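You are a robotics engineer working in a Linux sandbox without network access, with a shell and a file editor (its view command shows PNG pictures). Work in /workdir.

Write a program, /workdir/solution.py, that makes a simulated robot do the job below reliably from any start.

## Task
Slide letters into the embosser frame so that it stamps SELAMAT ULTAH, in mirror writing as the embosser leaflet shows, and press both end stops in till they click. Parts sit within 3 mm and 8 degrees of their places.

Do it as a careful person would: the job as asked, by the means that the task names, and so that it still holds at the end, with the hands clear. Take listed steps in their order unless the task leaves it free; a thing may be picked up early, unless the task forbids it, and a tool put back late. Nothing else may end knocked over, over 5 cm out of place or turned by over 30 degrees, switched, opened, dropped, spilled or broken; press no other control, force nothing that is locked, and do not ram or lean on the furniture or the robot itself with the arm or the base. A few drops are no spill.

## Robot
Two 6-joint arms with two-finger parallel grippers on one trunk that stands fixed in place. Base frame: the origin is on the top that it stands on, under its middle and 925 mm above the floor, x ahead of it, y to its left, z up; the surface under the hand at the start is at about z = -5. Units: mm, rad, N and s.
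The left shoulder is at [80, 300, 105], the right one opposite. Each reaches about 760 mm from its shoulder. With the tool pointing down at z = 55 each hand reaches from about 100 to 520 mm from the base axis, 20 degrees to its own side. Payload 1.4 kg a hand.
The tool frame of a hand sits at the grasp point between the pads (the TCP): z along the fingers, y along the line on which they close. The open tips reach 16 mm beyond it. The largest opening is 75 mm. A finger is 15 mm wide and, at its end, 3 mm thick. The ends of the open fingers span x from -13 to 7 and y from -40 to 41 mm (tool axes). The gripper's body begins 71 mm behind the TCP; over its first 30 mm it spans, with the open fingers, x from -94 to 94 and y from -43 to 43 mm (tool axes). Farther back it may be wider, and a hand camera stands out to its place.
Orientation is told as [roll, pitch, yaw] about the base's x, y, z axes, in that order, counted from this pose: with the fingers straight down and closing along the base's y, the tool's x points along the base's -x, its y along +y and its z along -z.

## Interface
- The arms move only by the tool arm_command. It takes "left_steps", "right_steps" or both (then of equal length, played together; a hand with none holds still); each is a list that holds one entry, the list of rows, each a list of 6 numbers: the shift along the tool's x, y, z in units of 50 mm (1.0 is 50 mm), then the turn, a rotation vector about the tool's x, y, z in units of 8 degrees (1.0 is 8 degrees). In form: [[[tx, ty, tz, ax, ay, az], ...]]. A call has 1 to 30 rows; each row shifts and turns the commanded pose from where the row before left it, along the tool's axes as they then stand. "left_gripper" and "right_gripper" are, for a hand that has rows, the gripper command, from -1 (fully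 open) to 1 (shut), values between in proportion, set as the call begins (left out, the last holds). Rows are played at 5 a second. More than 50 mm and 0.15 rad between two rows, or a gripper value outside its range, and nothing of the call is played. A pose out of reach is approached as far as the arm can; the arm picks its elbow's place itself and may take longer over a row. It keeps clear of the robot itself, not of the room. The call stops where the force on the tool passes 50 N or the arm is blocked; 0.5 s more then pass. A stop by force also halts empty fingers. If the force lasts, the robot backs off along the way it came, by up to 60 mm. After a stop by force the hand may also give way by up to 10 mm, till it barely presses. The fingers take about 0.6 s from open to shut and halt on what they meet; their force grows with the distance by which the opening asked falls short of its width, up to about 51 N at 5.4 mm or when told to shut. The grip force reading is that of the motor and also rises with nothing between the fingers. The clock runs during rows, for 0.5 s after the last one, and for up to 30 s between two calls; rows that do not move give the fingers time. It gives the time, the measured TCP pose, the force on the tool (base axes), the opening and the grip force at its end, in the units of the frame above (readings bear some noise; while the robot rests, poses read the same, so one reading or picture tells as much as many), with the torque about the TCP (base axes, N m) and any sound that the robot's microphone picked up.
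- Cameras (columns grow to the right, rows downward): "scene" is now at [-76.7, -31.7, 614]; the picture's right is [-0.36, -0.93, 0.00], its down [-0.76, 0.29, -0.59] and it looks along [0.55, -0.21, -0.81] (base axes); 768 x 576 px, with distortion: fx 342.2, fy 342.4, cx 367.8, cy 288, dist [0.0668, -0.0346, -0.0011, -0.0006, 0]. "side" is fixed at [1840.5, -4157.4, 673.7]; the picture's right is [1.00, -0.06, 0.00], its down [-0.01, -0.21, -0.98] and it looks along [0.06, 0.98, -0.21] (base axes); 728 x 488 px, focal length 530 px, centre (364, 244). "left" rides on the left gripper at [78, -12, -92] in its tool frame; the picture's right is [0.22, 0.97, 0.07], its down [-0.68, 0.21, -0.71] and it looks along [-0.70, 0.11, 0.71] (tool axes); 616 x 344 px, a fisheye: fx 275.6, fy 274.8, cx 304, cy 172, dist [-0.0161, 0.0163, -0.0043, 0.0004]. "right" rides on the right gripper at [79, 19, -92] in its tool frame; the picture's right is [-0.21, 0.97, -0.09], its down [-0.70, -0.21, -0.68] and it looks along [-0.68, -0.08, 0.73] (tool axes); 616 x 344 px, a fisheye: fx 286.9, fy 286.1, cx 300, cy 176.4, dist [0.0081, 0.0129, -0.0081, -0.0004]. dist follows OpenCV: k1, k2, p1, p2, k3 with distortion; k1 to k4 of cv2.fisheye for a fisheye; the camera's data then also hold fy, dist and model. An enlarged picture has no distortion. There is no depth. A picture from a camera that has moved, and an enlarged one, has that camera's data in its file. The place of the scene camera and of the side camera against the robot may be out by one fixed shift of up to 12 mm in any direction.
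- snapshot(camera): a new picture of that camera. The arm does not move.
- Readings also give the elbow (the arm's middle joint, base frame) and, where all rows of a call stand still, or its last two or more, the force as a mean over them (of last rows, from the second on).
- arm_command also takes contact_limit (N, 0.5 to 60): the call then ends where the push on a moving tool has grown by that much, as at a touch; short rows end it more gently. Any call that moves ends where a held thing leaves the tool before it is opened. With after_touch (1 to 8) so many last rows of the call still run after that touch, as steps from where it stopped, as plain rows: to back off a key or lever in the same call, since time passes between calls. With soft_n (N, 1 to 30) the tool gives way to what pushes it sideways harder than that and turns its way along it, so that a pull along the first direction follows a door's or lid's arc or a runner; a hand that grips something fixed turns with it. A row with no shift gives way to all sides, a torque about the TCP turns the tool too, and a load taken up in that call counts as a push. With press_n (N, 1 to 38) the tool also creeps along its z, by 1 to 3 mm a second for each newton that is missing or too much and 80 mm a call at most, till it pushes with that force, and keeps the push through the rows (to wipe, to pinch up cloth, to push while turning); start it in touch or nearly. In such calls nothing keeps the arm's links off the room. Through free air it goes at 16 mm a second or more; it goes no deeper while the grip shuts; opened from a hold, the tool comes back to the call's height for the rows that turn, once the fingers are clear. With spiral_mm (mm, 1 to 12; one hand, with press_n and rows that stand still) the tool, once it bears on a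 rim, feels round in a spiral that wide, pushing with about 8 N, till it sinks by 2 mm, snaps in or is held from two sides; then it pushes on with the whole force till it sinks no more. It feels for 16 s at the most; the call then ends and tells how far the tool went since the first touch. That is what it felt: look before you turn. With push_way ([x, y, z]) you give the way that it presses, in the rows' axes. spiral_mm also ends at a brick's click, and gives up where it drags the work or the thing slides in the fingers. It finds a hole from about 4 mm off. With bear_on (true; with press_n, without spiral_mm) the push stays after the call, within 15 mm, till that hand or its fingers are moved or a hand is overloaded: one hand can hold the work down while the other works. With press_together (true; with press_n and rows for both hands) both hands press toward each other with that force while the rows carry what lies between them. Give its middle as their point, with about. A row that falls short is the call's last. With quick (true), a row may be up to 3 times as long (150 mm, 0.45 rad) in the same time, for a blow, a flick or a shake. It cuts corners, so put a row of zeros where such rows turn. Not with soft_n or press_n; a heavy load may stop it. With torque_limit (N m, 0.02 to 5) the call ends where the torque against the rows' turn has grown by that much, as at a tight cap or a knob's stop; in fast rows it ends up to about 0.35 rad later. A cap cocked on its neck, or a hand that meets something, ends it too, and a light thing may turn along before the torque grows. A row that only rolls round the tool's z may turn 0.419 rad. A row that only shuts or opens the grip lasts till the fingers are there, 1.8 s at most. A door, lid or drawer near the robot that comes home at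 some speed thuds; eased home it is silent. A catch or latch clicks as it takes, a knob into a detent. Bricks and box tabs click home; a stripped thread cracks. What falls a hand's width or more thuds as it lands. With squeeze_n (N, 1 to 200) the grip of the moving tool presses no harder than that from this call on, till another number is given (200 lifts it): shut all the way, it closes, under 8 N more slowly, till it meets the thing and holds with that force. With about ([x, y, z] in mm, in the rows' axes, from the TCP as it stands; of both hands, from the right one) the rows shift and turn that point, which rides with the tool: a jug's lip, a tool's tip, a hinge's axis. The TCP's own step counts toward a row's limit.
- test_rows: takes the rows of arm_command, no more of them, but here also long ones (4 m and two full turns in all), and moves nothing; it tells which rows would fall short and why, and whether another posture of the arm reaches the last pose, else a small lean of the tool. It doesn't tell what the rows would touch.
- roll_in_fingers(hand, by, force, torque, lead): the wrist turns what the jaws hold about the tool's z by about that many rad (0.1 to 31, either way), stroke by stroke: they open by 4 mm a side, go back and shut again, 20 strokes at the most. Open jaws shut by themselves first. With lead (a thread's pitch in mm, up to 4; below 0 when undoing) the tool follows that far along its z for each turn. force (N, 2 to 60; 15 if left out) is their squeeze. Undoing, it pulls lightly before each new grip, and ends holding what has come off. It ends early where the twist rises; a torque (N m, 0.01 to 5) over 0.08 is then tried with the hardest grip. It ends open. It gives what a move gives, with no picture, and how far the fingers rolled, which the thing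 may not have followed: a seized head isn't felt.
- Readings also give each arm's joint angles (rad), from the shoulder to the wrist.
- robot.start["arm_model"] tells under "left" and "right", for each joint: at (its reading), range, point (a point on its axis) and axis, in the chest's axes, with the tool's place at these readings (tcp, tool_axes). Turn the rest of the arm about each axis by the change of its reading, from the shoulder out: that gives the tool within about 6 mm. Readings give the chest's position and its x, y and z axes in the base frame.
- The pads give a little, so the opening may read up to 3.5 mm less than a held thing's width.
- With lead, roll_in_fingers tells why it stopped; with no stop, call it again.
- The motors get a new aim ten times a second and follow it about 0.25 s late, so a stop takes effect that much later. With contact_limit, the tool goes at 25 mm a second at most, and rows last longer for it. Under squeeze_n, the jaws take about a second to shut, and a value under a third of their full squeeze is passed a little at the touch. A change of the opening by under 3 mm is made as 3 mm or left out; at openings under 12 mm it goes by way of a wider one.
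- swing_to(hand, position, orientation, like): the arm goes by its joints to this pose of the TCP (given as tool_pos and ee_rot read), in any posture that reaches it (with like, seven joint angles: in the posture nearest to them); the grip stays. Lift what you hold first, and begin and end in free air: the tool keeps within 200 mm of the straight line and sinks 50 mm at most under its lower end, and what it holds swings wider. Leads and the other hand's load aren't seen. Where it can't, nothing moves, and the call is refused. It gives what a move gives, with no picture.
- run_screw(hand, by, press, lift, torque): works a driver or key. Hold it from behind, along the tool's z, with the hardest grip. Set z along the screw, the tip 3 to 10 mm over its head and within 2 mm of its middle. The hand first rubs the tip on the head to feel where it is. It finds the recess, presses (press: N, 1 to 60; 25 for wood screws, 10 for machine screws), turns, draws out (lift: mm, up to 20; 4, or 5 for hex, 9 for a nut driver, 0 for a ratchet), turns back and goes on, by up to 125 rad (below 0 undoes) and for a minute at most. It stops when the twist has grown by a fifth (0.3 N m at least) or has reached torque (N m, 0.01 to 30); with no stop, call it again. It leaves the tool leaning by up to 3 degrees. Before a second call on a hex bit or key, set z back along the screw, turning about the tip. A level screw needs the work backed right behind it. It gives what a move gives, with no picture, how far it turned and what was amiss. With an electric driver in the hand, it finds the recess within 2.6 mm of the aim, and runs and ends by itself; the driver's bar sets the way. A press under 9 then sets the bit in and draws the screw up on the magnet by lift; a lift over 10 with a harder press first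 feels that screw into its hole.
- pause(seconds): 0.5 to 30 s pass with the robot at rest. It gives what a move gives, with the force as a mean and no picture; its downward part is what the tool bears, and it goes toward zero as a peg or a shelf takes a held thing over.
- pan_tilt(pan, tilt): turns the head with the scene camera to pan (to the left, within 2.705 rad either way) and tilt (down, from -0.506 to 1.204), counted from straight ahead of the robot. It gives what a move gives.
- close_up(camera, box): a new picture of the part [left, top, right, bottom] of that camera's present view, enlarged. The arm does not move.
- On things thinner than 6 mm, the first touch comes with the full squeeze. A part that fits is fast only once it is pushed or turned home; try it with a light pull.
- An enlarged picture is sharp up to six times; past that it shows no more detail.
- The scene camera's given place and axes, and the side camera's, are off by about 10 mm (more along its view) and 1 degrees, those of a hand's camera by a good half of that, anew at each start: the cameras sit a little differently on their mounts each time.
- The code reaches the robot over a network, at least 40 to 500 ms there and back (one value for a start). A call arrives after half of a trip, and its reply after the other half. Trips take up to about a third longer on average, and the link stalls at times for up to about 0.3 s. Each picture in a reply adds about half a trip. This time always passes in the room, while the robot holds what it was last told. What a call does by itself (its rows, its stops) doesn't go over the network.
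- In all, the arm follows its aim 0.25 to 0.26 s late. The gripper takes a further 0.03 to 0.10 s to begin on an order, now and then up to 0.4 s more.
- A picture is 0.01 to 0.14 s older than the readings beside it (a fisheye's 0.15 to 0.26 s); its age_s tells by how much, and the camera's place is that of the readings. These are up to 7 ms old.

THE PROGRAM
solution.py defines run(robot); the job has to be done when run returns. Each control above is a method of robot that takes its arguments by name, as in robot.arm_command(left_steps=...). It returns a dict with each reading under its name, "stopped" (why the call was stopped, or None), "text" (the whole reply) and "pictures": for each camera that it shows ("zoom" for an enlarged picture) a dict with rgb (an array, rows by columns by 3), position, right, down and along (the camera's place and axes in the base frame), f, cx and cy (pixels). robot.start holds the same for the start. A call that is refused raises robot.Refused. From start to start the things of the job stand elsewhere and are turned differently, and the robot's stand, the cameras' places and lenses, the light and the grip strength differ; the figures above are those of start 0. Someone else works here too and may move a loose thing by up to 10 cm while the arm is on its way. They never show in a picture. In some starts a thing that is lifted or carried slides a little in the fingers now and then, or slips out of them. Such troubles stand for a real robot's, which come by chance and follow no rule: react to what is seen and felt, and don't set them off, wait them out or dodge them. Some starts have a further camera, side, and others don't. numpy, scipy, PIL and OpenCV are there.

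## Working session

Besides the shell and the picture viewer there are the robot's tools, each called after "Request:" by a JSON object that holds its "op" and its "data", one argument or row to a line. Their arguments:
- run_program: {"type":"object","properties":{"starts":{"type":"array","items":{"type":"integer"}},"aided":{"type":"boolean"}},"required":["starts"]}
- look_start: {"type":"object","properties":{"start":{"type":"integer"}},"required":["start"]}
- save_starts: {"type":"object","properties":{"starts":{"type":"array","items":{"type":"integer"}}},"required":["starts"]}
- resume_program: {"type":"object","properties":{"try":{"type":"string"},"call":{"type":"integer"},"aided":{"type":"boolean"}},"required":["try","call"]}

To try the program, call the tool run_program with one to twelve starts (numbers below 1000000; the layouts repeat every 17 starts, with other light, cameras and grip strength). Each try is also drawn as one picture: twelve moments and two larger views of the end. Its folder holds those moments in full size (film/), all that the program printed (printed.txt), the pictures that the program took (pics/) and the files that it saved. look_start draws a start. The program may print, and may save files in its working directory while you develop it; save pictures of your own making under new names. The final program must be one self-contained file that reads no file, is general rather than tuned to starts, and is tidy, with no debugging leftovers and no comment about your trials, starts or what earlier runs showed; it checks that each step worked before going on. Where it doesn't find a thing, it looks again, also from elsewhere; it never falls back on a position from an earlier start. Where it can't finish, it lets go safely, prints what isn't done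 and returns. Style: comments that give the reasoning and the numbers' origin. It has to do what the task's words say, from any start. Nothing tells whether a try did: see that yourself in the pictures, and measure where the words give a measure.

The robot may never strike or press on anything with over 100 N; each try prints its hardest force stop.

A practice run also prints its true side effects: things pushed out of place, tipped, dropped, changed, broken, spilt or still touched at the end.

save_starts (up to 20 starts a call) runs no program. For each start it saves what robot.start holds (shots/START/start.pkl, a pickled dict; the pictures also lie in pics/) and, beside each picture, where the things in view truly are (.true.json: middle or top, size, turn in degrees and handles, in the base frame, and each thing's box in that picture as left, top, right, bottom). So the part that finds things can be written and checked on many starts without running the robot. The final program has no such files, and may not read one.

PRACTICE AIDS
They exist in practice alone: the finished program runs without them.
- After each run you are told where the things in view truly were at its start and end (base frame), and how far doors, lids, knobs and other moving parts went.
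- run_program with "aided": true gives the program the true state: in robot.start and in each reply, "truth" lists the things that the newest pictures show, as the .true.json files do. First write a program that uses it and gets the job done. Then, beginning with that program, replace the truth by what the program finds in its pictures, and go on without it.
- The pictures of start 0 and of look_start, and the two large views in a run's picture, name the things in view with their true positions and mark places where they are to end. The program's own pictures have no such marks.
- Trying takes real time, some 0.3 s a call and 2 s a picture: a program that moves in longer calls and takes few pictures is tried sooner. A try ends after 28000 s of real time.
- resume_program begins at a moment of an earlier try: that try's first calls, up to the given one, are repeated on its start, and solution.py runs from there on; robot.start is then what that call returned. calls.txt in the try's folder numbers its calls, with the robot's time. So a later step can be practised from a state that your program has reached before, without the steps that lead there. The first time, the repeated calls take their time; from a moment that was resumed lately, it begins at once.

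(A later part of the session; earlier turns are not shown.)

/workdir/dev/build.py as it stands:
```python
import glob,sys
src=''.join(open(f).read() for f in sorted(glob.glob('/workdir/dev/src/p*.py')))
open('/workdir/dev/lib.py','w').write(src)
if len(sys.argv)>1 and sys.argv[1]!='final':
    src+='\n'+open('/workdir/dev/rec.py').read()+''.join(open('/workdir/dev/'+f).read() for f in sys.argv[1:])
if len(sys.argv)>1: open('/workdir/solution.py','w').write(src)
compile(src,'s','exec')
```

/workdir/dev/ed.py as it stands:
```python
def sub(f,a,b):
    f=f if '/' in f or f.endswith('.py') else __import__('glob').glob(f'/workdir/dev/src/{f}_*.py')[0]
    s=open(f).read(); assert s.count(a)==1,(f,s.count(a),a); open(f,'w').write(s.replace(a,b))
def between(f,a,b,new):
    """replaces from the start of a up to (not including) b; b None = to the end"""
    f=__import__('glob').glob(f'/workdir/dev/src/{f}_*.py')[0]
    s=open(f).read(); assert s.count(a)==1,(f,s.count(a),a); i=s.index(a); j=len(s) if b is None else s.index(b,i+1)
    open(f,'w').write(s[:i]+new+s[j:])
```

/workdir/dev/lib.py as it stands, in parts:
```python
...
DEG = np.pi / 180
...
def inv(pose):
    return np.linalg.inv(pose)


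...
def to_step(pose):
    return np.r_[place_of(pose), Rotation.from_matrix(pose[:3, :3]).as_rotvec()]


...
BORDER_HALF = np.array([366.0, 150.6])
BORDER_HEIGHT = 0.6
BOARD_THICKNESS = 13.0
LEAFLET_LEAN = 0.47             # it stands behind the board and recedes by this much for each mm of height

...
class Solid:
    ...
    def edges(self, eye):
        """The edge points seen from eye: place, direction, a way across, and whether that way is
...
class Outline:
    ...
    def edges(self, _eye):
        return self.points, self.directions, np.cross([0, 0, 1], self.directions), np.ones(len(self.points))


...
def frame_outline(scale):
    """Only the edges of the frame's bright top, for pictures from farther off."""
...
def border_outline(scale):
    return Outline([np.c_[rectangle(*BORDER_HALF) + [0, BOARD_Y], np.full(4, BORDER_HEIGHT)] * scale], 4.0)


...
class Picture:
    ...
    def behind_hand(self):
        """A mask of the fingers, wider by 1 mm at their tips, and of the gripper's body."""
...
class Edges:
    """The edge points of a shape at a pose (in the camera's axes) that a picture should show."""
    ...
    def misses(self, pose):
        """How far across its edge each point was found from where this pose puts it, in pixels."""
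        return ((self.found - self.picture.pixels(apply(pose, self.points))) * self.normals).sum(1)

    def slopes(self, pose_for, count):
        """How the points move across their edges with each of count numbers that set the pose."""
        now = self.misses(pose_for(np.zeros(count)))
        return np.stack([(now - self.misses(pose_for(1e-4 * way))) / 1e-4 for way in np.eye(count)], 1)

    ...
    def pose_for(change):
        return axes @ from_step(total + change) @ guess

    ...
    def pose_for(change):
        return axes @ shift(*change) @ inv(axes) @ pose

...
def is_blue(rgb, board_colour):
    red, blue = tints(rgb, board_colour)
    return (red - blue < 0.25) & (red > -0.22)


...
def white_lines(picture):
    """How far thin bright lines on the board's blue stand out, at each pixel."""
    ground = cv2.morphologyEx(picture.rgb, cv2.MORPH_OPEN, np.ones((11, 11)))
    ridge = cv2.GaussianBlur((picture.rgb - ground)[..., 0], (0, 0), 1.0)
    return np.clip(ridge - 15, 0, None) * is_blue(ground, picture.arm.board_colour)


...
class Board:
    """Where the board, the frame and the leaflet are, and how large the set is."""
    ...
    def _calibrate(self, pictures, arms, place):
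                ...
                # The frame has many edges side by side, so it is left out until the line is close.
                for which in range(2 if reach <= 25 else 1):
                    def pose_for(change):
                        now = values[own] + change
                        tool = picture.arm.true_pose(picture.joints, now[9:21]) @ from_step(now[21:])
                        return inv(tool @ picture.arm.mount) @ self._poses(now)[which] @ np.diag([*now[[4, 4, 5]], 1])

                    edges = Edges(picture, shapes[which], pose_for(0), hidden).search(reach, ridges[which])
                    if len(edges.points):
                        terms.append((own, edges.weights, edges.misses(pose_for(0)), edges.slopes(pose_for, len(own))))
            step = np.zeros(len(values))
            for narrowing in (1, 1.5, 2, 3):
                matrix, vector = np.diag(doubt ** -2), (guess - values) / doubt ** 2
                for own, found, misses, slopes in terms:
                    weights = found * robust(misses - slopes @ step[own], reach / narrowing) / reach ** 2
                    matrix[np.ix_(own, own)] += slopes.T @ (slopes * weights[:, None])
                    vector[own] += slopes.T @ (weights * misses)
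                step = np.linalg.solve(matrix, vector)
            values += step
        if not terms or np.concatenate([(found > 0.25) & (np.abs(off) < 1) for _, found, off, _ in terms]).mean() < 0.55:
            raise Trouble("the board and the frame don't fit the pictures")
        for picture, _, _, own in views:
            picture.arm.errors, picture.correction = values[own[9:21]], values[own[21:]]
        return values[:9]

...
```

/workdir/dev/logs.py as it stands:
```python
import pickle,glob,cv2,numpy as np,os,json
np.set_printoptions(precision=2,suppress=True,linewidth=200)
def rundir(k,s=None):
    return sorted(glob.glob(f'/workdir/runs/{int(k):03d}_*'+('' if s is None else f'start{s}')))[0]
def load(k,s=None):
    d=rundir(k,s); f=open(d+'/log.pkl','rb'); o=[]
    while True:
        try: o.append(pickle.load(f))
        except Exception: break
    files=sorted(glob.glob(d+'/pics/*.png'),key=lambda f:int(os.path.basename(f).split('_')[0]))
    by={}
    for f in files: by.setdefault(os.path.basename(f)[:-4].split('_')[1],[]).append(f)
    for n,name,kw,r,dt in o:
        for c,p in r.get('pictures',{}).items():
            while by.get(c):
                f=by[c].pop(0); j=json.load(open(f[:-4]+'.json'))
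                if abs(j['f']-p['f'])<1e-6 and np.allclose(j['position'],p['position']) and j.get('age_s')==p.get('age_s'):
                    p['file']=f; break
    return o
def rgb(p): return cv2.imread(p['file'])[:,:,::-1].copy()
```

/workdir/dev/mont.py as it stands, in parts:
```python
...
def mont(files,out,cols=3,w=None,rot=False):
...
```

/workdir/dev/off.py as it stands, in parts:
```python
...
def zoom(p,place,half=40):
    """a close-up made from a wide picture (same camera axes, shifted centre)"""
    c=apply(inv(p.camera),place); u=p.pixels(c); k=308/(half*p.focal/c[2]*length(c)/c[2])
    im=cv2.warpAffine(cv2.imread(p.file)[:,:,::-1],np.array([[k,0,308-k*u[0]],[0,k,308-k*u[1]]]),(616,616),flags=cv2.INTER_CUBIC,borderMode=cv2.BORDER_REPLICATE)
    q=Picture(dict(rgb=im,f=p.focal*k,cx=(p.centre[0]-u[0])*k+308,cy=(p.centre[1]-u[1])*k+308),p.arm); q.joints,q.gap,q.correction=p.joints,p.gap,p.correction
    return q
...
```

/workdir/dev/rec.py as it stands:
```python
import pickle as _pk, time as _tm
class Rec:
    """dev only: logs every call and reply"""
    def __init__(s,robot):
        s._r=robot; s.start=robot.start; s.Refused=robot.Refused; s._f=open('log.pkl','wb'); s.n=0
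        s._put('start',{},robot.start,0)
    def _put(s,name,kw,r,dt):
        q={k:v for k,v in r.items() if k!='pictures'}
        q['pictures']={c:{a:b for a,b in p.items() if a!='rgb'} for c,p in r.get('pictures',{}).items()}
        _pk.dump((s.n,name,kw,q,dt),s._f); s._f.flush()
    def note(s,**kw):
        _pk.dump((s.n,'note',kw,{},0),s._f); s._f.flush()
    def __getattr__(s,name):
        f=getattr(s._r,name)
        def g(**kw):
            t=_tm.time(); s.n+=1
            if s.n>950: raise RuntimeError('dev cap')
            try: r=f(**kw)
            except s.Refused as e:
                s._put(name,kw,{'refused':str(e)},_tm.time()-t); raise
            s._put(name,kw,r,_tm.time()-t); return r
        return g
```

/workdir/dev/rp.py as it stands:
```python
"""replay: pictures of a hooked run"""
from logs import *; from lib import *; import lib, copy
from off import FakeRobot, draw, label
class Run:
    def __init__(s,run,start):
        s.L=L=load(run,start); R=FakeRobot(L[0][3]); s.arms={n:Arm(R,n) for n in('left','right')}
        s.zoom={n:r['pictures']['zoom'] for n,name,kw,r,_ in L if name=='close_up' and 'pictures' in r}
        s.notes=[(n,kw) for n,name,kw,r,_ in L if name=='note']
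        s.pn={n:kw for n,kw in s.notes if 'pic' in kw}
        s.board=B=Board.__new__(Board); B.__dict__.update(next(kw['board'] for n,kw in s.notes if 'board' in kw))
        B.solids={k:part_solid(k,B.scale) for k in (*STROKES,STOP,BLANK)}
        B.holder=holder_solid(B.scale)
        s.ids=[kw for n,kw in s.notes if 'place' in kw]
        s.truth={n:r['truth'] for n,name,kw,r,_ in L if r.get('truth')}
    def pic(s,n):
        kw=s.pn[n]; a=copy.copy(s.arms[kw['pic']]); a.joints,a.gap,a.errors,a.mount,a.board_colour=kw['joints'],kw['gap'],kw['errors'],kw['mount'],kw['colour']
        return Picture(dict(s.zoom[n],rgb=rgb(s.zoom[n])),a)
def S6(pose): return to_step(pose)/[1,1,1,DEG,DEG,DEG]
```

```bash
cd /workdir/dev && cat off.py mont.py | head -60; cat > t_ba2.py <<'E'
from rp import *; import sys,time; from mont import mont
np.set_printoptions(precision=2,suppress=True,linewidth=220)
def pics_of(R):
    nb=next(n for n,kw in R.notes if 'board' in kw); arms={}; pics=[]
    for n in R.pn:
        if n<=nb and R.zoom[n]['f']<345:
            p=R.pic(n); p.n=n; p.arm=arms.setdefault(p.arm.name,p.arm); pics.append(p)
    return pics,list(arms.values())
if __name__=='__main__':
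    run,st=map(int,sys.argv[1].split(':')); R=Run(run,st); pics,arms=pics_of(R)
    B=Board(pics,arms); print(B.scale,S6(inv(B.seat)@B.frame)); ims=[]
    for p in pics:
        im=rgb(R.zoom[p.n])[:,:,::-1].copy()
        for sh,po in((border_outline(B.scale),B.seat),(frame_outline(B.scale),B.frame)):
            for u,v in Edges(p,sh,inv(p.camera)@po,p.behind_hand()).pixels: cv2.circle(im,(int(u*16),int(v*16)),8,(0,255,0),-1,cv2.LINE_AA,4)
        ims.append(cv2.resize(im[::-1,::-1],(480,480))); print(p.n,p.correction/[1,1,1,DEG,DEG,DEG])
    mont(ims,'/workdir/view/a.png',4)
E
python3 t_ba2.py 15:16
```

```text
from logs import *
import importlib, lib
from lib import *
class FakeRobot:
    def __init__(s,start):
        s.start=dict(start); s.start['pictures']={c:dict(p,rgb=rgb(p)) for c,p in start['pictures'].items() if 'file' in p}
def survey(run,start):
    """returns arms, list of pictures, truth"""
    L=load(run,start); R=FakeRobot(L[0][3])
    arms={n:Arm(R,n) for n in('left','right')}
    pics=[];truth={};last=None;seen=set()
    for n,name,kw,r,dt in L:
        for t in r.get('truth',[]) or []:
            truth[(t['name'],)+tuple(np.round(np.array(t.get('centre',t.get('top')))[:2]/15))]=t
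        if name=='close_up':
            last=dict(r['pictures']['zoom']); last['rgb']=rgb(last)
            if kw['camera'] not in seen:
                seen.add(kw['camera']); R.close_up=lambda **k:{'pictures':{'zoom':last}}
                arms[kw['camera']].calibrate_mount()
        if name=='note' and 'survey' in kw:
            a=arms[kw['survey']]; a.joints=kw['joints']; a.gap=kw['gap']; p=Picture(last,a); p.cmd=kw['cmd']; p.file=last['file']; pics.append(p)
    return arms,pics,list(truth.values())

def calibrated(run,s):
    arms,pics,truth=survey(run,s)
    for p in pics: p.joints=p.joints-PLAY*np.clip((p.cmd-p.joints)/0.003,-1,1)*(run<9)
    B=Board(pics,list(arms.values()))
    fr=[t for t in truth if 'embosser frame' in t['name']][0]
    W=B.frame@inv(shift(*fr['centre'][:2],fr['foot_top_z'][0])@turn(Z,fr['yaw']*DEG))
    for t in truth:
        if 'centre' in t: t['at']=apply(W,t['centre']); t['yw']=t['yaw']*DEG+yaw_of(W)
    return arms,pics,truth,B
def zoom(p,place,half=40):
    """a close-up made from a wide picture (same camera axes, shifted centre)"""
    c=apply(inv(p.camera),place); u=p.pixels(c); k=308/(half*p.focal/c[2]*length(c)/c[2])
    im=cv2.warpAffine(cv2.imread(p.file)[:,:,::-1],np.array([[k,0,308-k*u[0]],[0,k,308-k*u[1]]]),(616,616),flags=cv2.INTER_CUBIC,borderMode=cv2.BORDER_REPLICATE)
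    q=Picture(dict(rgb=im,f=p.focal*k,cx=(p.centre[0]-u[0])*k+308,cy=(p.centre[1]-u[1])*k+308),p.arm); q.joints,q.gap,q.correction=p.joints,p.gap,p.correction
    return q
def draw(p,things,im=None,col=(0,255,0),r=1):
    if im is None: im=np.ascontiguousarray(p.rgb[:,:,::-1].astype(np.uint8))
    for sh,pose in things:
        for u in Edges(p,sh,inv(p.camera)@pose).pixels: cv2.circle(im,tuple((u*16).astype(int)),int(16*r),col,-1,cv2.LINE_AA,shift=4)
    return im
def label(im,t,sc=1):
    im=im[::-1,::-1].copy(); cv2.putText(im,t,(5,int(28*sc)),0,sc,(0,0,0),4); cv2.putText(im,t,(5,int(28*sc)),0,sc,(0,255,255),2); return im
import sys,cv2,numpy as np,os
def mont(files,out,cols=3,w=None,rot=False):
    ims=[]
    for f in files:
        im=cv2.imread(f) if isinstance(f,str) else f
        if rot: im=im[::-1,::-1].copy()
        if w: im=cv2.resize(im,(w,int(im.shape[0]*w/im.shape[1])),interpolation=cv2.INTER_AREA if w<im.shape[1] else cv2.INTER_CUBIC)
        if isinstance(f,str): cv2.putText(im,os.path.basename(f)[:-4],(4,16),0,0.5,(0,255,255),1)
        ims.append(im)
    H=max(i.shape[0] for i in ims);W=max(i.shape[1] for i in ims)
    rows=(len(ims)+cols-1)//cols
    o=np.zeros((rows*H,cols*W,3),np.uint8)
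    for k,i in enumerate(ims): o[k//cols*H:k//cols*H+i.shape[0],k%cols*W:k%cols*W+i.shape[1]]=i
    cv2.imwrite(out,o)
if __name__=='__main__':
[0.96 0.96 0.63] [-0.54  0.59  0.    0.    0.    0.06]
3 [-0.87  0.37 -0.87  0.29  0.07  0.01]
5 [ 0.18 -0.25 -0.35  0.04  0.    0.15]
7 [ 0.36 -0.17 -0.59  0.07 -0.05 -0.01]
9 [-1.   -0.11  0.55 -0.1  -0.15 -0.08]
11 [ 0.52 -0.34 -0.26  0.08  0.1   0.02]
13 [-0.35  0.13  1.41 -0.18 -0.23  0.05]
15 [ 0.4  -0.66 -0.2   0.14  0.34  0.01]
17 [-0.12  0.15 -0.05  0.02 -0.16 -0.12]
20 [ 0.35 -0.93  0.34  0.05  0.1   0.11]
22 [ 0.21  1.08 -0.44 -0.1  -0.02 -0.28]
24 [-0.39  0.61  0.07  0.1   0.08 -0.23]
26 [ 0.32  0.86  0.16 -0.13 -0.13  0.12]
28 [ 0.51  0.11 -0.25  0.17 -0.11 -0.  ]
30 [-0.05 -0.35  0.72 -0.02 -0.2   0.04]
32 [-0.21 -0.95 -0.81 -0.05  0.09  0.05]
34 [ 0.42  0.59  0.18 -0.12  0.06  0.14]
```

View /workdir/view/a.png

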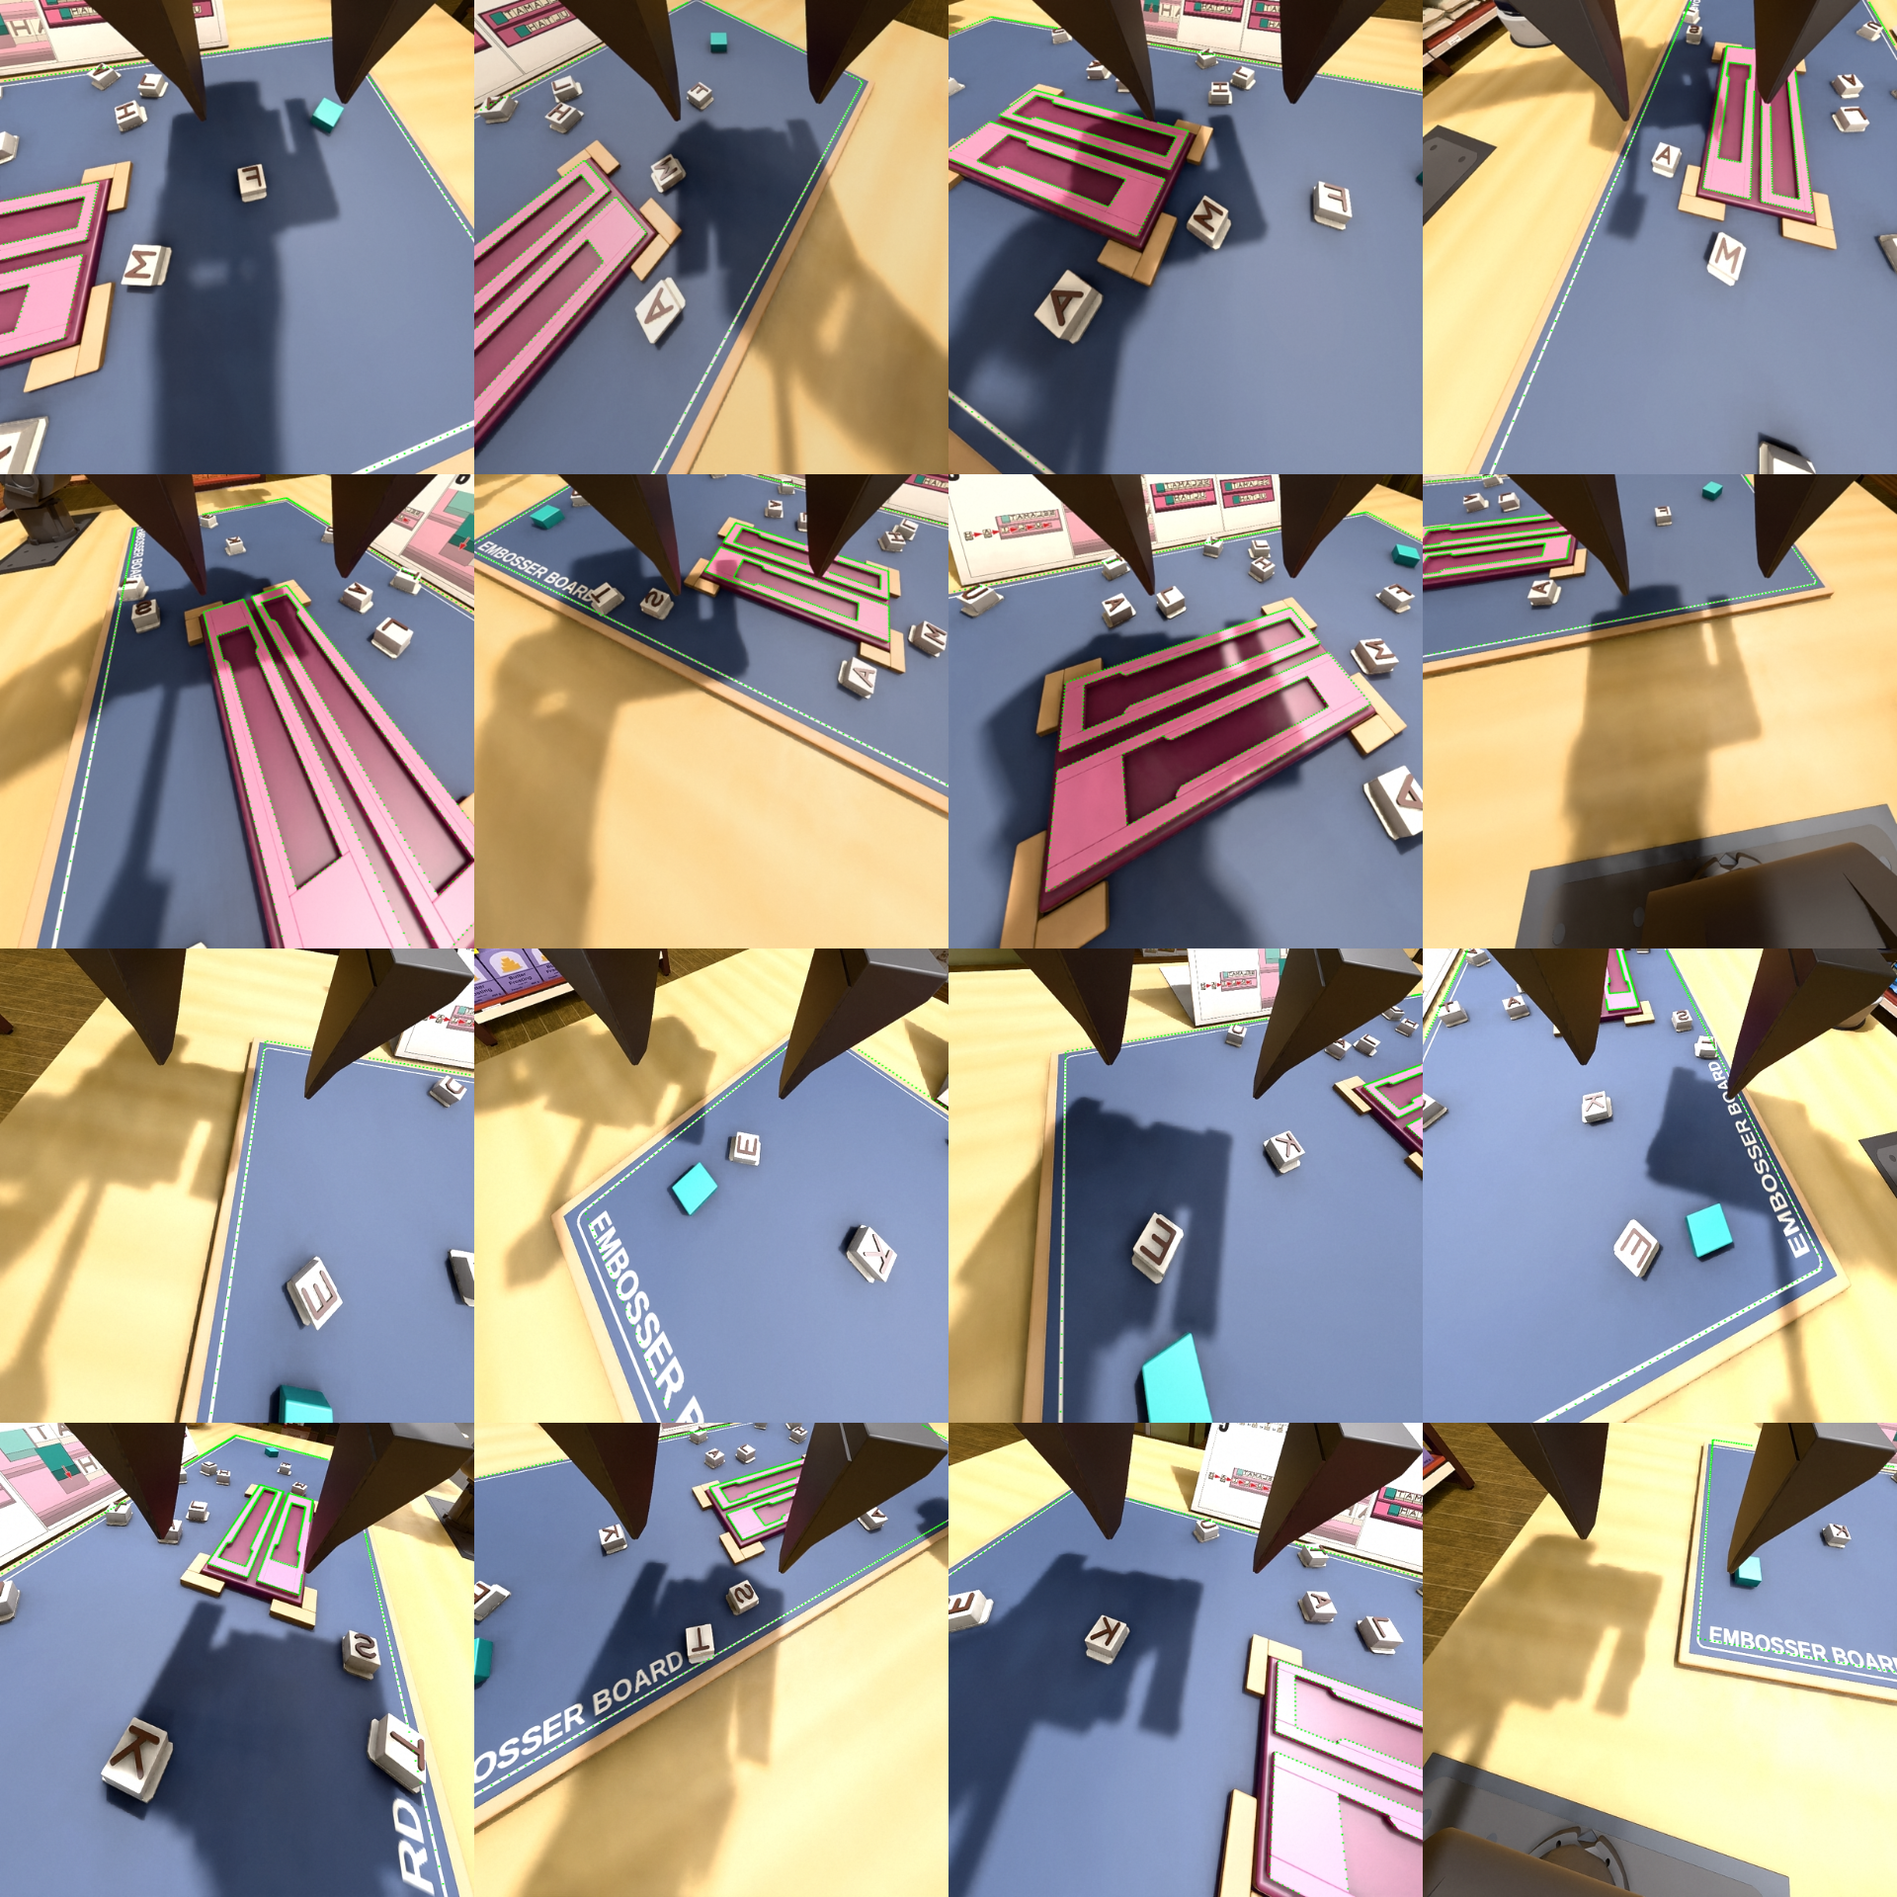

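```bash
cd /workdir/dev && python3 - <<'E'
import json,glob,numpy as np
for st in list(range(17))+list(range(34,51)):
    T={}
    for f in glob.glob(f'/workdir/shots/{st}/**/*.true.json',recursive=True):
        j=json.load(open(f)); j=j if isinstance(j,list) else j.get('things',j)
        for o in j: T[o['name']]=o
    b,f=T.get('embosser board'),T.get('embosser frame')
    if b and f:
        d=np.array(b['centre'])-f['centre']
        print(st,b['size'],f['size'],round(b['size'][0]/760,3),round(b['size'][1]/330,3),round(np.hypot(*d[:2])/b['size'][0]*760,1))
E
```

```text
1 [676.0, 294.0, 19.0] [171.0, 82.0, 18.0] 0.889 0.891 30.5
```

```bash
cd /workdir/dev && python3 - <<'E'
from logs import *
import glob,pickle
seen=set()
for d in sorted(glob.glob('/workdir/runs/01[2-5]_*')):
    st=int(d.split('start')[1])
    if st in seen or not os.path.exists(d+'/log.pkl'): continue
    f=open(d+'/log.pkl','rb'); T={}
    for k in range(300):
        try: r=pickle.load(f)[3]
        except Exception: break
        for o in r.get('truth') or []: T.setdefault(o['name'],o)
    b,f,l=T.get('embosser board'),T.get('embosser frame'),T.get('embosser leaflet')
    if b and f:
        seen.add(st)
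        d_=np.array(b['centre'])-f['centre']
        print(d[-11:],b['size'],f['size'],round(b['size'][0]/760,3),round(b['size'][1]/330,3),round(np.hypot(*d_[:2])/b['size'][0]*760,1),l and l['size'], l and np.round(np.array(l['centre'])-b['centre']))
E
```

```text
/012_start0 [817.0, 355.0, 23.0] [206.0, 99.0, 21.0] 1.075 1.076 29.8 None None
012_start13 [697.0, 303.0, 16.0] [176.0, 84.0, 15.0] 0.917 0.918 30.6 None None
012_start23 [769.0, 334.0, 22.0] [194.0, 93.0, 20.0] 1.012 1.012 30.7 None None
/013_start4 [766.0, 333.0, 19.0] [194.0, 93.0, 18.0] 1.008 1.009 31.0 None None
/014_start1 [676.0, 294.0, 19.0] [171.0, 82.0, 18.0] 0.889 0.891 30.5 [401.0, 184.0, 272.0] [270. -28. 126.]
014_start10 [743.0, 323.0, 22.0] [188.0, 90.0, 20.0] 0.978 0.979 29.8 None None
/014_start2 [720.0, 313.0, 20.0] [182.0, 87.0, 18.0] 0.947 0.948 30.6 None None
/014_start3 [768.0, 334.0, 21.0] [194.0, 93.0, 20.0] 1.011 1.012 30.7 None None
/014_start5 [716.0, 311.0, 20.0] [181.0, 87.0, 18.0] 0.942 0.942 29.9 [403.0, 185.0, 271.0] [268.  -5. 126.]
/014_start6 [769.0, 334.0, 22.0] [194.0, 93.0, 20.0] 1.012 1.012 30.7 None None
/014_start7 [706.0, 306.0, 19.0] [178.0, 85.0, 18.0] 0.929 0.927 30.2 None None
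015_start11 [686.0, 298.0, 17.0] [173.0, 83.0, 16.0] 0.903 0.903 29.9 None None
015_start12 [648.0, 281.0, 17.0] [164.0, 78.0, 16.0] 0.853 0.852 29.3 [387.0, 178.0, 233.0] [268. -45. 108.]
015_start14 [773.0, 336.0, 22.0] [195.0, 94.0, 20.0] 1.017 1.018 29.5 None None
015_start15 [702.0, 305.0, 19.0] [177.0, 85.0, 17.0] 0.924 0.924 29.5 [401.0, 184.0, 268.0] [255. -30. 125.]
015_start16 [729.0, 316.0, 17.0] [184.0, 88.0, 16.0] 0.959 0.958 29.3 None None
/015_start8 [798.0, 346.0, 19.0] [202.0, 97.0, 17.0] 1.05 1.048 30.5 None None
/015_start9 [724.0, 314.0, 18.0] [183.0, 88.0, 16.0] 0.953 0.952 30.6 [409.0, 188.0, 240.0] [271. -28. 111.]
```

```bash
cd /workdir/dev && python3 - <<'E'
from t_ba2 import *
R=Run(15,16); pics,arms=pics_of(R); B=Board(pics,arms); ims=[]
for p in [pics[k] for k in (0,2,6,8,9,14)]:
    im=rgb(R.zoom[p.n])[:,:,::-1].copy()//2; w=white_lines(p)
    im[...,1]=np.maximum(im[...,1],np.clip(w*25,0,255).astype(np.uint8))
    ims.append(im[::-1,::-1])
mont(ims,'/workdir/view/a.png',3,w=520)
E
```

```text
(no output)
```

View /workdir/view/a.png

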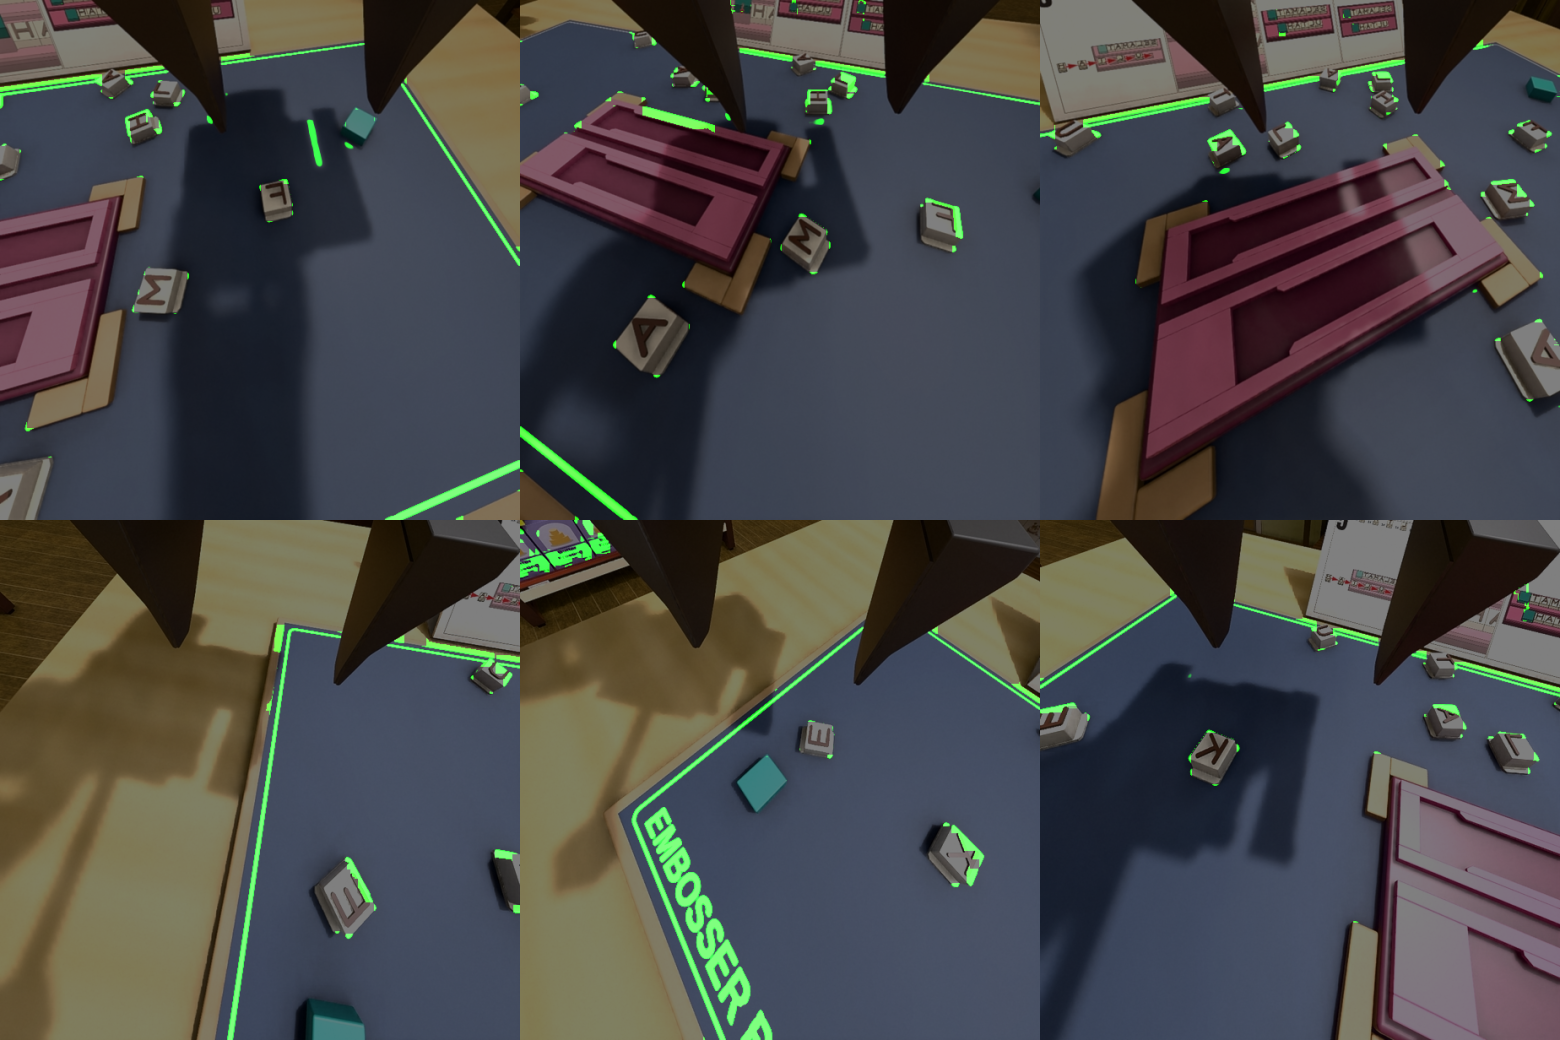

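```bash
cd /workdir/dev && PYTHONPATH=. python3 - <<'E'
from ed import *
between('p4','def white_lines','def level_table','''def white_lines(picture):
    """How far thin white lines on the board's blue stand out, at each pixel."""
    ground = cv2.morphologyEx(picture.rgb, cv2.MORPH_OPEN, np.ones((11, 11)))
    ridge = cv2.GaussianBlur(picture.rgb - ground, (0, 0), 1.0)
    # The wooden rim may look as thin and as bright, but unlike white it has no more blue than the board.
    return np.clip(np.minimum(ridge[..., 0], 4 * ridge[..., 2] - ridge[..., 0]) - 15, 0, None) * is_blue(
        ground, picture.arm.board_colour)


''')
E
python3 build.py; python3 - <<'E'
import os; os.chdir('/workdir/dev'); import sys; sys.path.insert(0,'.')
from t_ba2 import *
ims=[]
for run,st,ks in((15,16,(0,8,14)),(15,0,(2,14)),(15,12,(6,14)),(15,8,(6,10)),(14,1,(6,)),(14,7,(14,)),(15,14,(6,))):
  R=Run(run,st); pics,arms=pics_of(R)
  for a in arms: a.board_colour=[kw['colour'] for kw in R.pn.values() if kw['pic']==a.name][-1]
  for p in [pics[k] for k in ks]:
    im=rgb(R.zoom[p.n])[:,:,::-1].copy()//2; w=white_lines(p)
    im[...,1]=np.maximum(im[...,1],np.clip(w*25,0,255).astype(np.uint8))
    ims.append(im[::-1,::-1])
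mont(ims,'/workdir/view/a.png',4,w=440)
E
```

```text
(no output)
```

View /workdir/view/a.png

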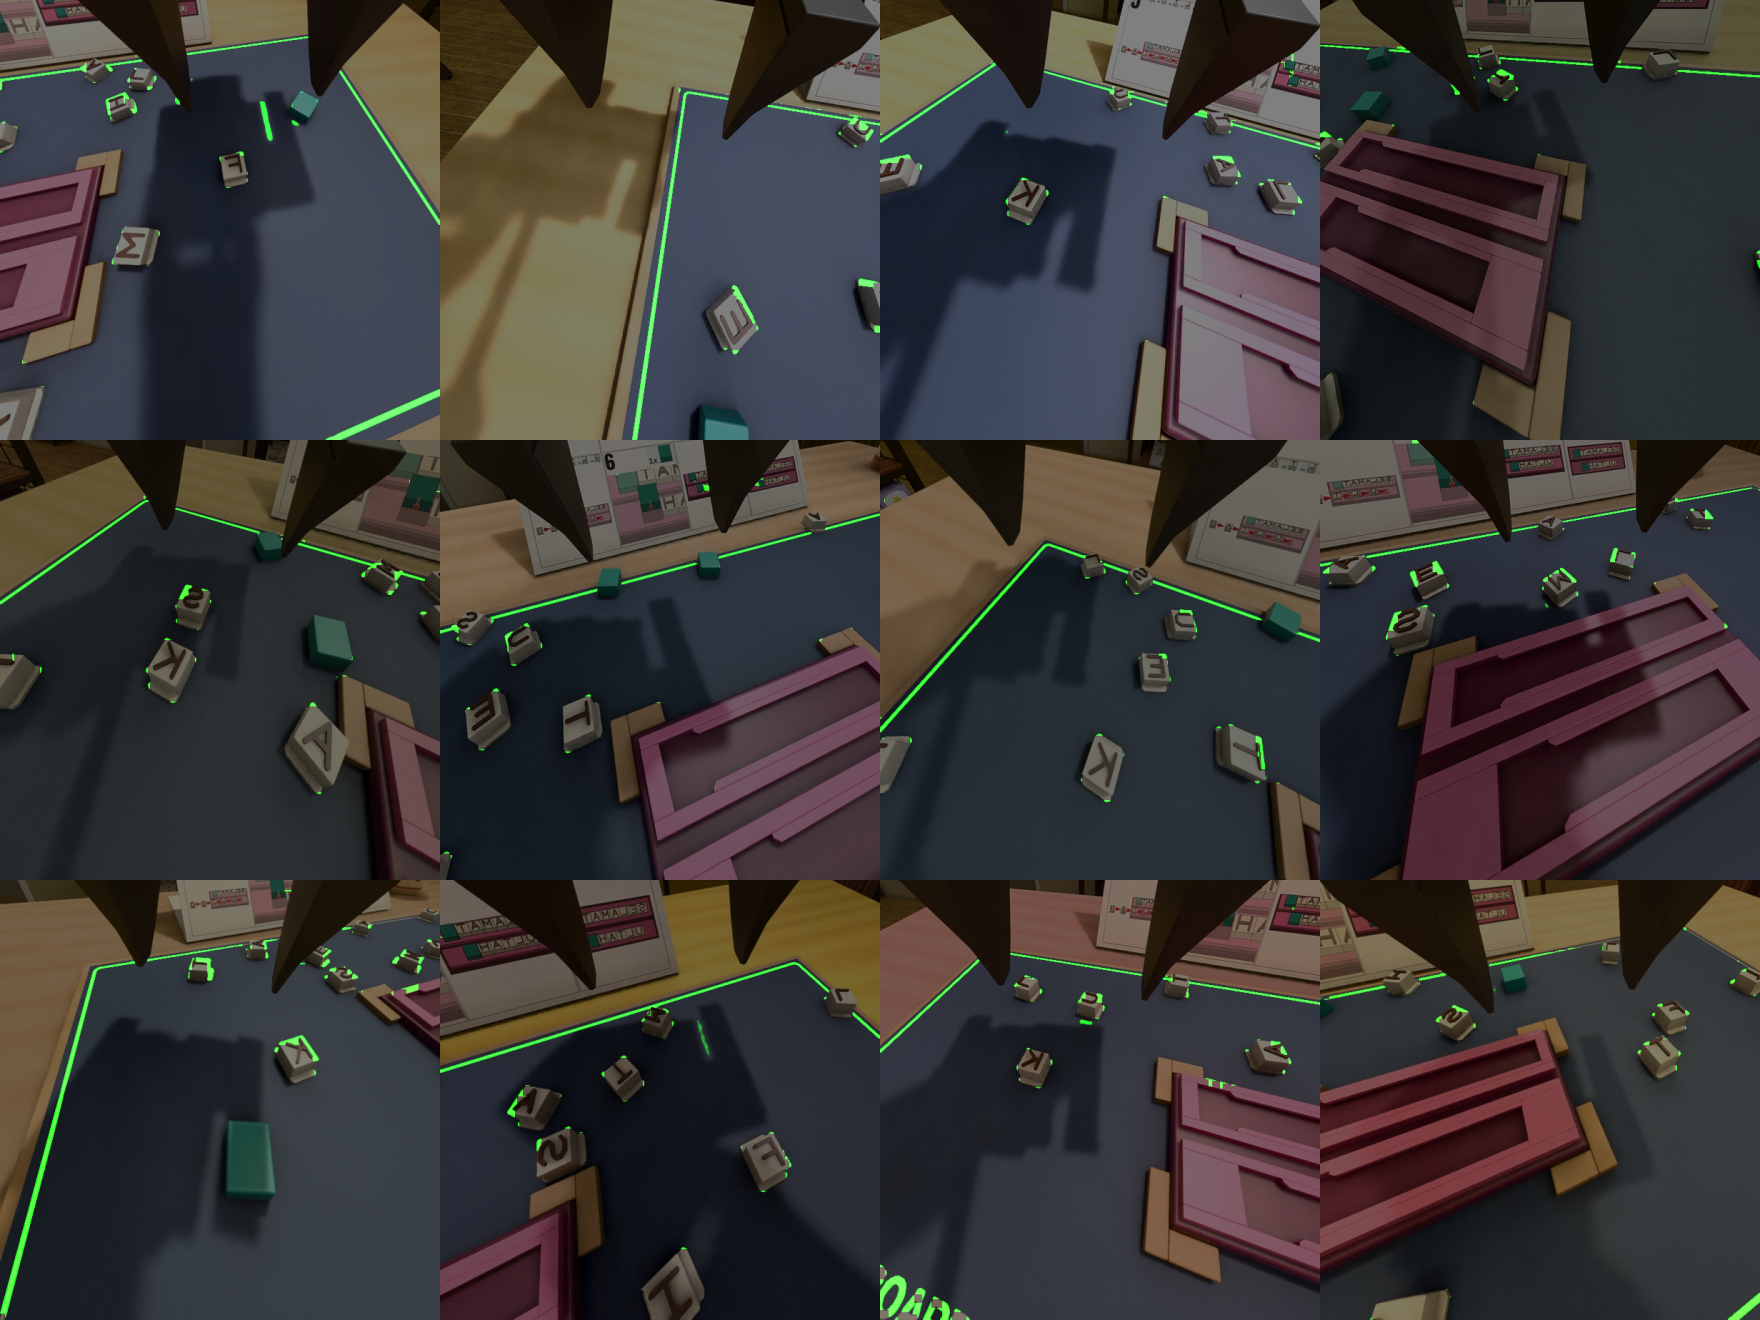

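```bash
cd /workdir/dev && PYTHONPATH=. python3 - <<'E'
from ed import *
sub('p4','''                    if len(edges.points):
                        terms.append((own, edges.weights, edges.misses(pose_for(0)), edges.slopes(pose_for, len(own))))
''','''                    # So is the stretch of the line beside the lettering, which is as white.
                    weights = edges.weights * ((reach <= 4) | (edges.points[:, :2] > LETTERING_CORNER).any(1))
                    if len(weights):
                        terms.append((own, weights, edges.misses(pose_for(0)), edges.slopes(pose_for, len(own))))
''')
sub('p1','''BORDER_HEIGHT = 0.6
''','''BORDER_HEIGHT = 0.6
LETTERING_CORNER = (-140, -85)  # the board's name is printed to the left of this and nearer
''')
sub('p4','''        if not terms or np.concatenate([(found > 0.25) & (np.abs(off) < 1) for _, found, off, _ in terms]).mean() < 0.55:
''','''        self.agree = [np.concatenate([(found > 0.25) & (np.abs(off) < 1) for own, found, off, _ in terms if own[9] == k]).mean().round(2) for k in (9, 21)]
        if not terms or np.concatenate([(found > 0.25) & (np.abs(off) < 1) for _, found, off, _ in terms]).mean() < 0.55:
''')
E
python3 build.py; cat > t_ba3.py <<'E'
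from t_ba2 import *
rng=np.random.default_rng(int(sys.argv[1])); gp=Board._guess_place
for arg in sys.argv[2:]:
    run,st=map(int,arg.split(':')); R=Run(run,st); T={t['name']:t for n in R.truth for t in R.truth[n]}
    print(arg,'truth',round(T['embosser board']['size'][0]/760,3),T['embosser frame']['size'][2]/20,end='')
    for k in range(3):
        pics,arms=pics_of(R)
        if k:
            for a in arms:
                e=rng.normal(size=6)*[0.01,0.015,0.015,0.04,0.03,0.04]
                for p in pics:
                    if p.arm is a: p.joints=p.joints+e
        Board._guess_place=staticmethod(lambda p:gp(p)+rng.normal(size=2)*12*(k>0))
        try:
            B=Board(pics,arms); print(' |',B.scale[1:].round(3).tolist(),*B.agree,round(to_step(inv(B.middle)@B.leaflet)[1]-B.half[1]),end='')
        except Trouble as e: print(' |',e,end='')
    print(flush=True)
E
(OMP_NUM_THREADS=1 python3 t_ba3.py 0 15:16 15:0 15:2 15:3 15:8 15:9 15:11 15:12 15:14 > /tmp/a.txt 2>&1 &  OMP_NUM_THREADS=1 python3 t_ba3.py 1 15:15 14:1 14:4 14:5 14:6 14:7 14:10 12:13 12:23 15:16 > /tmp/b.txt 2>&1; wait); cat /tmp/a.txt /tmp/b.txt
```

```text
15:16 truth 0.959 0.8 | [0.96, 0.794] 0.93 0.93 10 | [0.96, 0.794] 0.93 0.93 10 | [0.96, 0.794] 0.93 0.94 10
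15:0 truth 1.075 1.05 | [1.075, 1.073] 0.97 0.91 37 | [1.075, 1.074] 0.97 0.91 37 | [1.075, 1.074] 0.97 0.91 37
15:2 truth 0.947 0.9 | [0.95, 0.916] 0.92 0.95 43 | [0.949, 0.916] 0.93 0.95 44 | [0.95, 0.917] 0.92 0.95 43
15:3 truth 1.011 1.0 | [1.011, 1.003] 0.92 0.82 54 | [1.011, 1.003] 0.92 0.81 54 | [1.012, 1.004] 0.92 0.82 54
15:8 truth 1.05 0.85 | [1.05, 0.871] 0.94 0.89 34 | [1.05, 0.871] 0.94 0.89 34 | [1.05, 0.872] 0.94 0.89 34
15:9 truth 0.953 0.8 | [0.954, 0.833] 0.96 0.88 22 | [0.954, 0.833] 0.96 0.88 22 | [0.954, 0.833] 0.96 0.89 22
15:11 truth 0.903 0.8 | [0.903, 0.81] 0.94 0.94 38 | [0.903, 0.81] 0.94 0.94 38 | [0.904, 0.81] 0.94 0.93 38
15:12 truth 0.853 0.8 | [0.854, 0.804] 0.95 0.86 38 | [0.854, 0.805] 0.95 0.86 38 | [0.854, 0.804] 0.95 0.87 38
15:14 truth 1.017 1.0 | [1.018, 1.034] 0.94 0.94 20 | [1.018, 1.033] 0.94 0.94 21 | [1.018, 1.034] 0.94 0.94 21
15:15 truth 0.924 0.85 | [0.924, 0.881] 0.96 0.81 13 | [0.924, 0.881] 0.96 0.81 13 | [0.925, 0.882] 0.96 0.81 13
14:1 truth 0.889 0.9 | [0.891, 0.92] 0.92 0.9 32 | [0.891, 0.921] 0.92 0.9 32 | [0.891, 0.92] 0.92 0.9 32
14:4 truth 1.008 0.9 | [1.009, 0.895] 0.95 0.95 47 | [1.009, 0.895] 0.95 0.95 47 | [1.009, 0.895] 0.95 0.95 47
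14:5 truth 0.942 0.9 | [0.944, 0.934] 0.81 0.91 20 | [0.944, 0.933] 0.81 0.91 20 | [0.943, 0.933] 0.81 0.91 20
14:6 truth 1.012 1.0 | [1.01, 1.008] 0.94 0.93 34 | [1.01, 1.008] 0.94 0.93 34 | [1.01, 1.008] 0.94 0.93 34
14:7 truth 0.929 0.9 | [0.929, 0.916] 0.94 0.94 40 | [0.929, 0.916] 0.94 0.94 40 | [0.929, 0.916] 0.94 0.94 40
14:10 truth 0.978 1.0 | [0.979, 1.025] 0.93 0.88 57 | [0.979, 1.025] 0.93 0.88 57 | [0.979, 1.024] 0.93 0.88 57
12:13 truth 0.917 0.75 | [0.918, 0.772] 0.9 0.91 23 | [0.917, 0.772] 0.9 0.91 23 | [0.918, 0.771] 0.9 0.91 23
12:23 truth 1.012 1.0 | [1.013, 1.041] 0.76 0.92 34 | [1.013, 1.039] 0.76 0.92 34 | [1.013, 1.04] 0.76 0.92 35
15:16 truth 0.959 0.8 | [0.96, 0.794] 0.93 0.93 10 | [0.96, 0.795] 0.93 0.93 10 | [0.96, 0.794] 0.93 0.93 10
```

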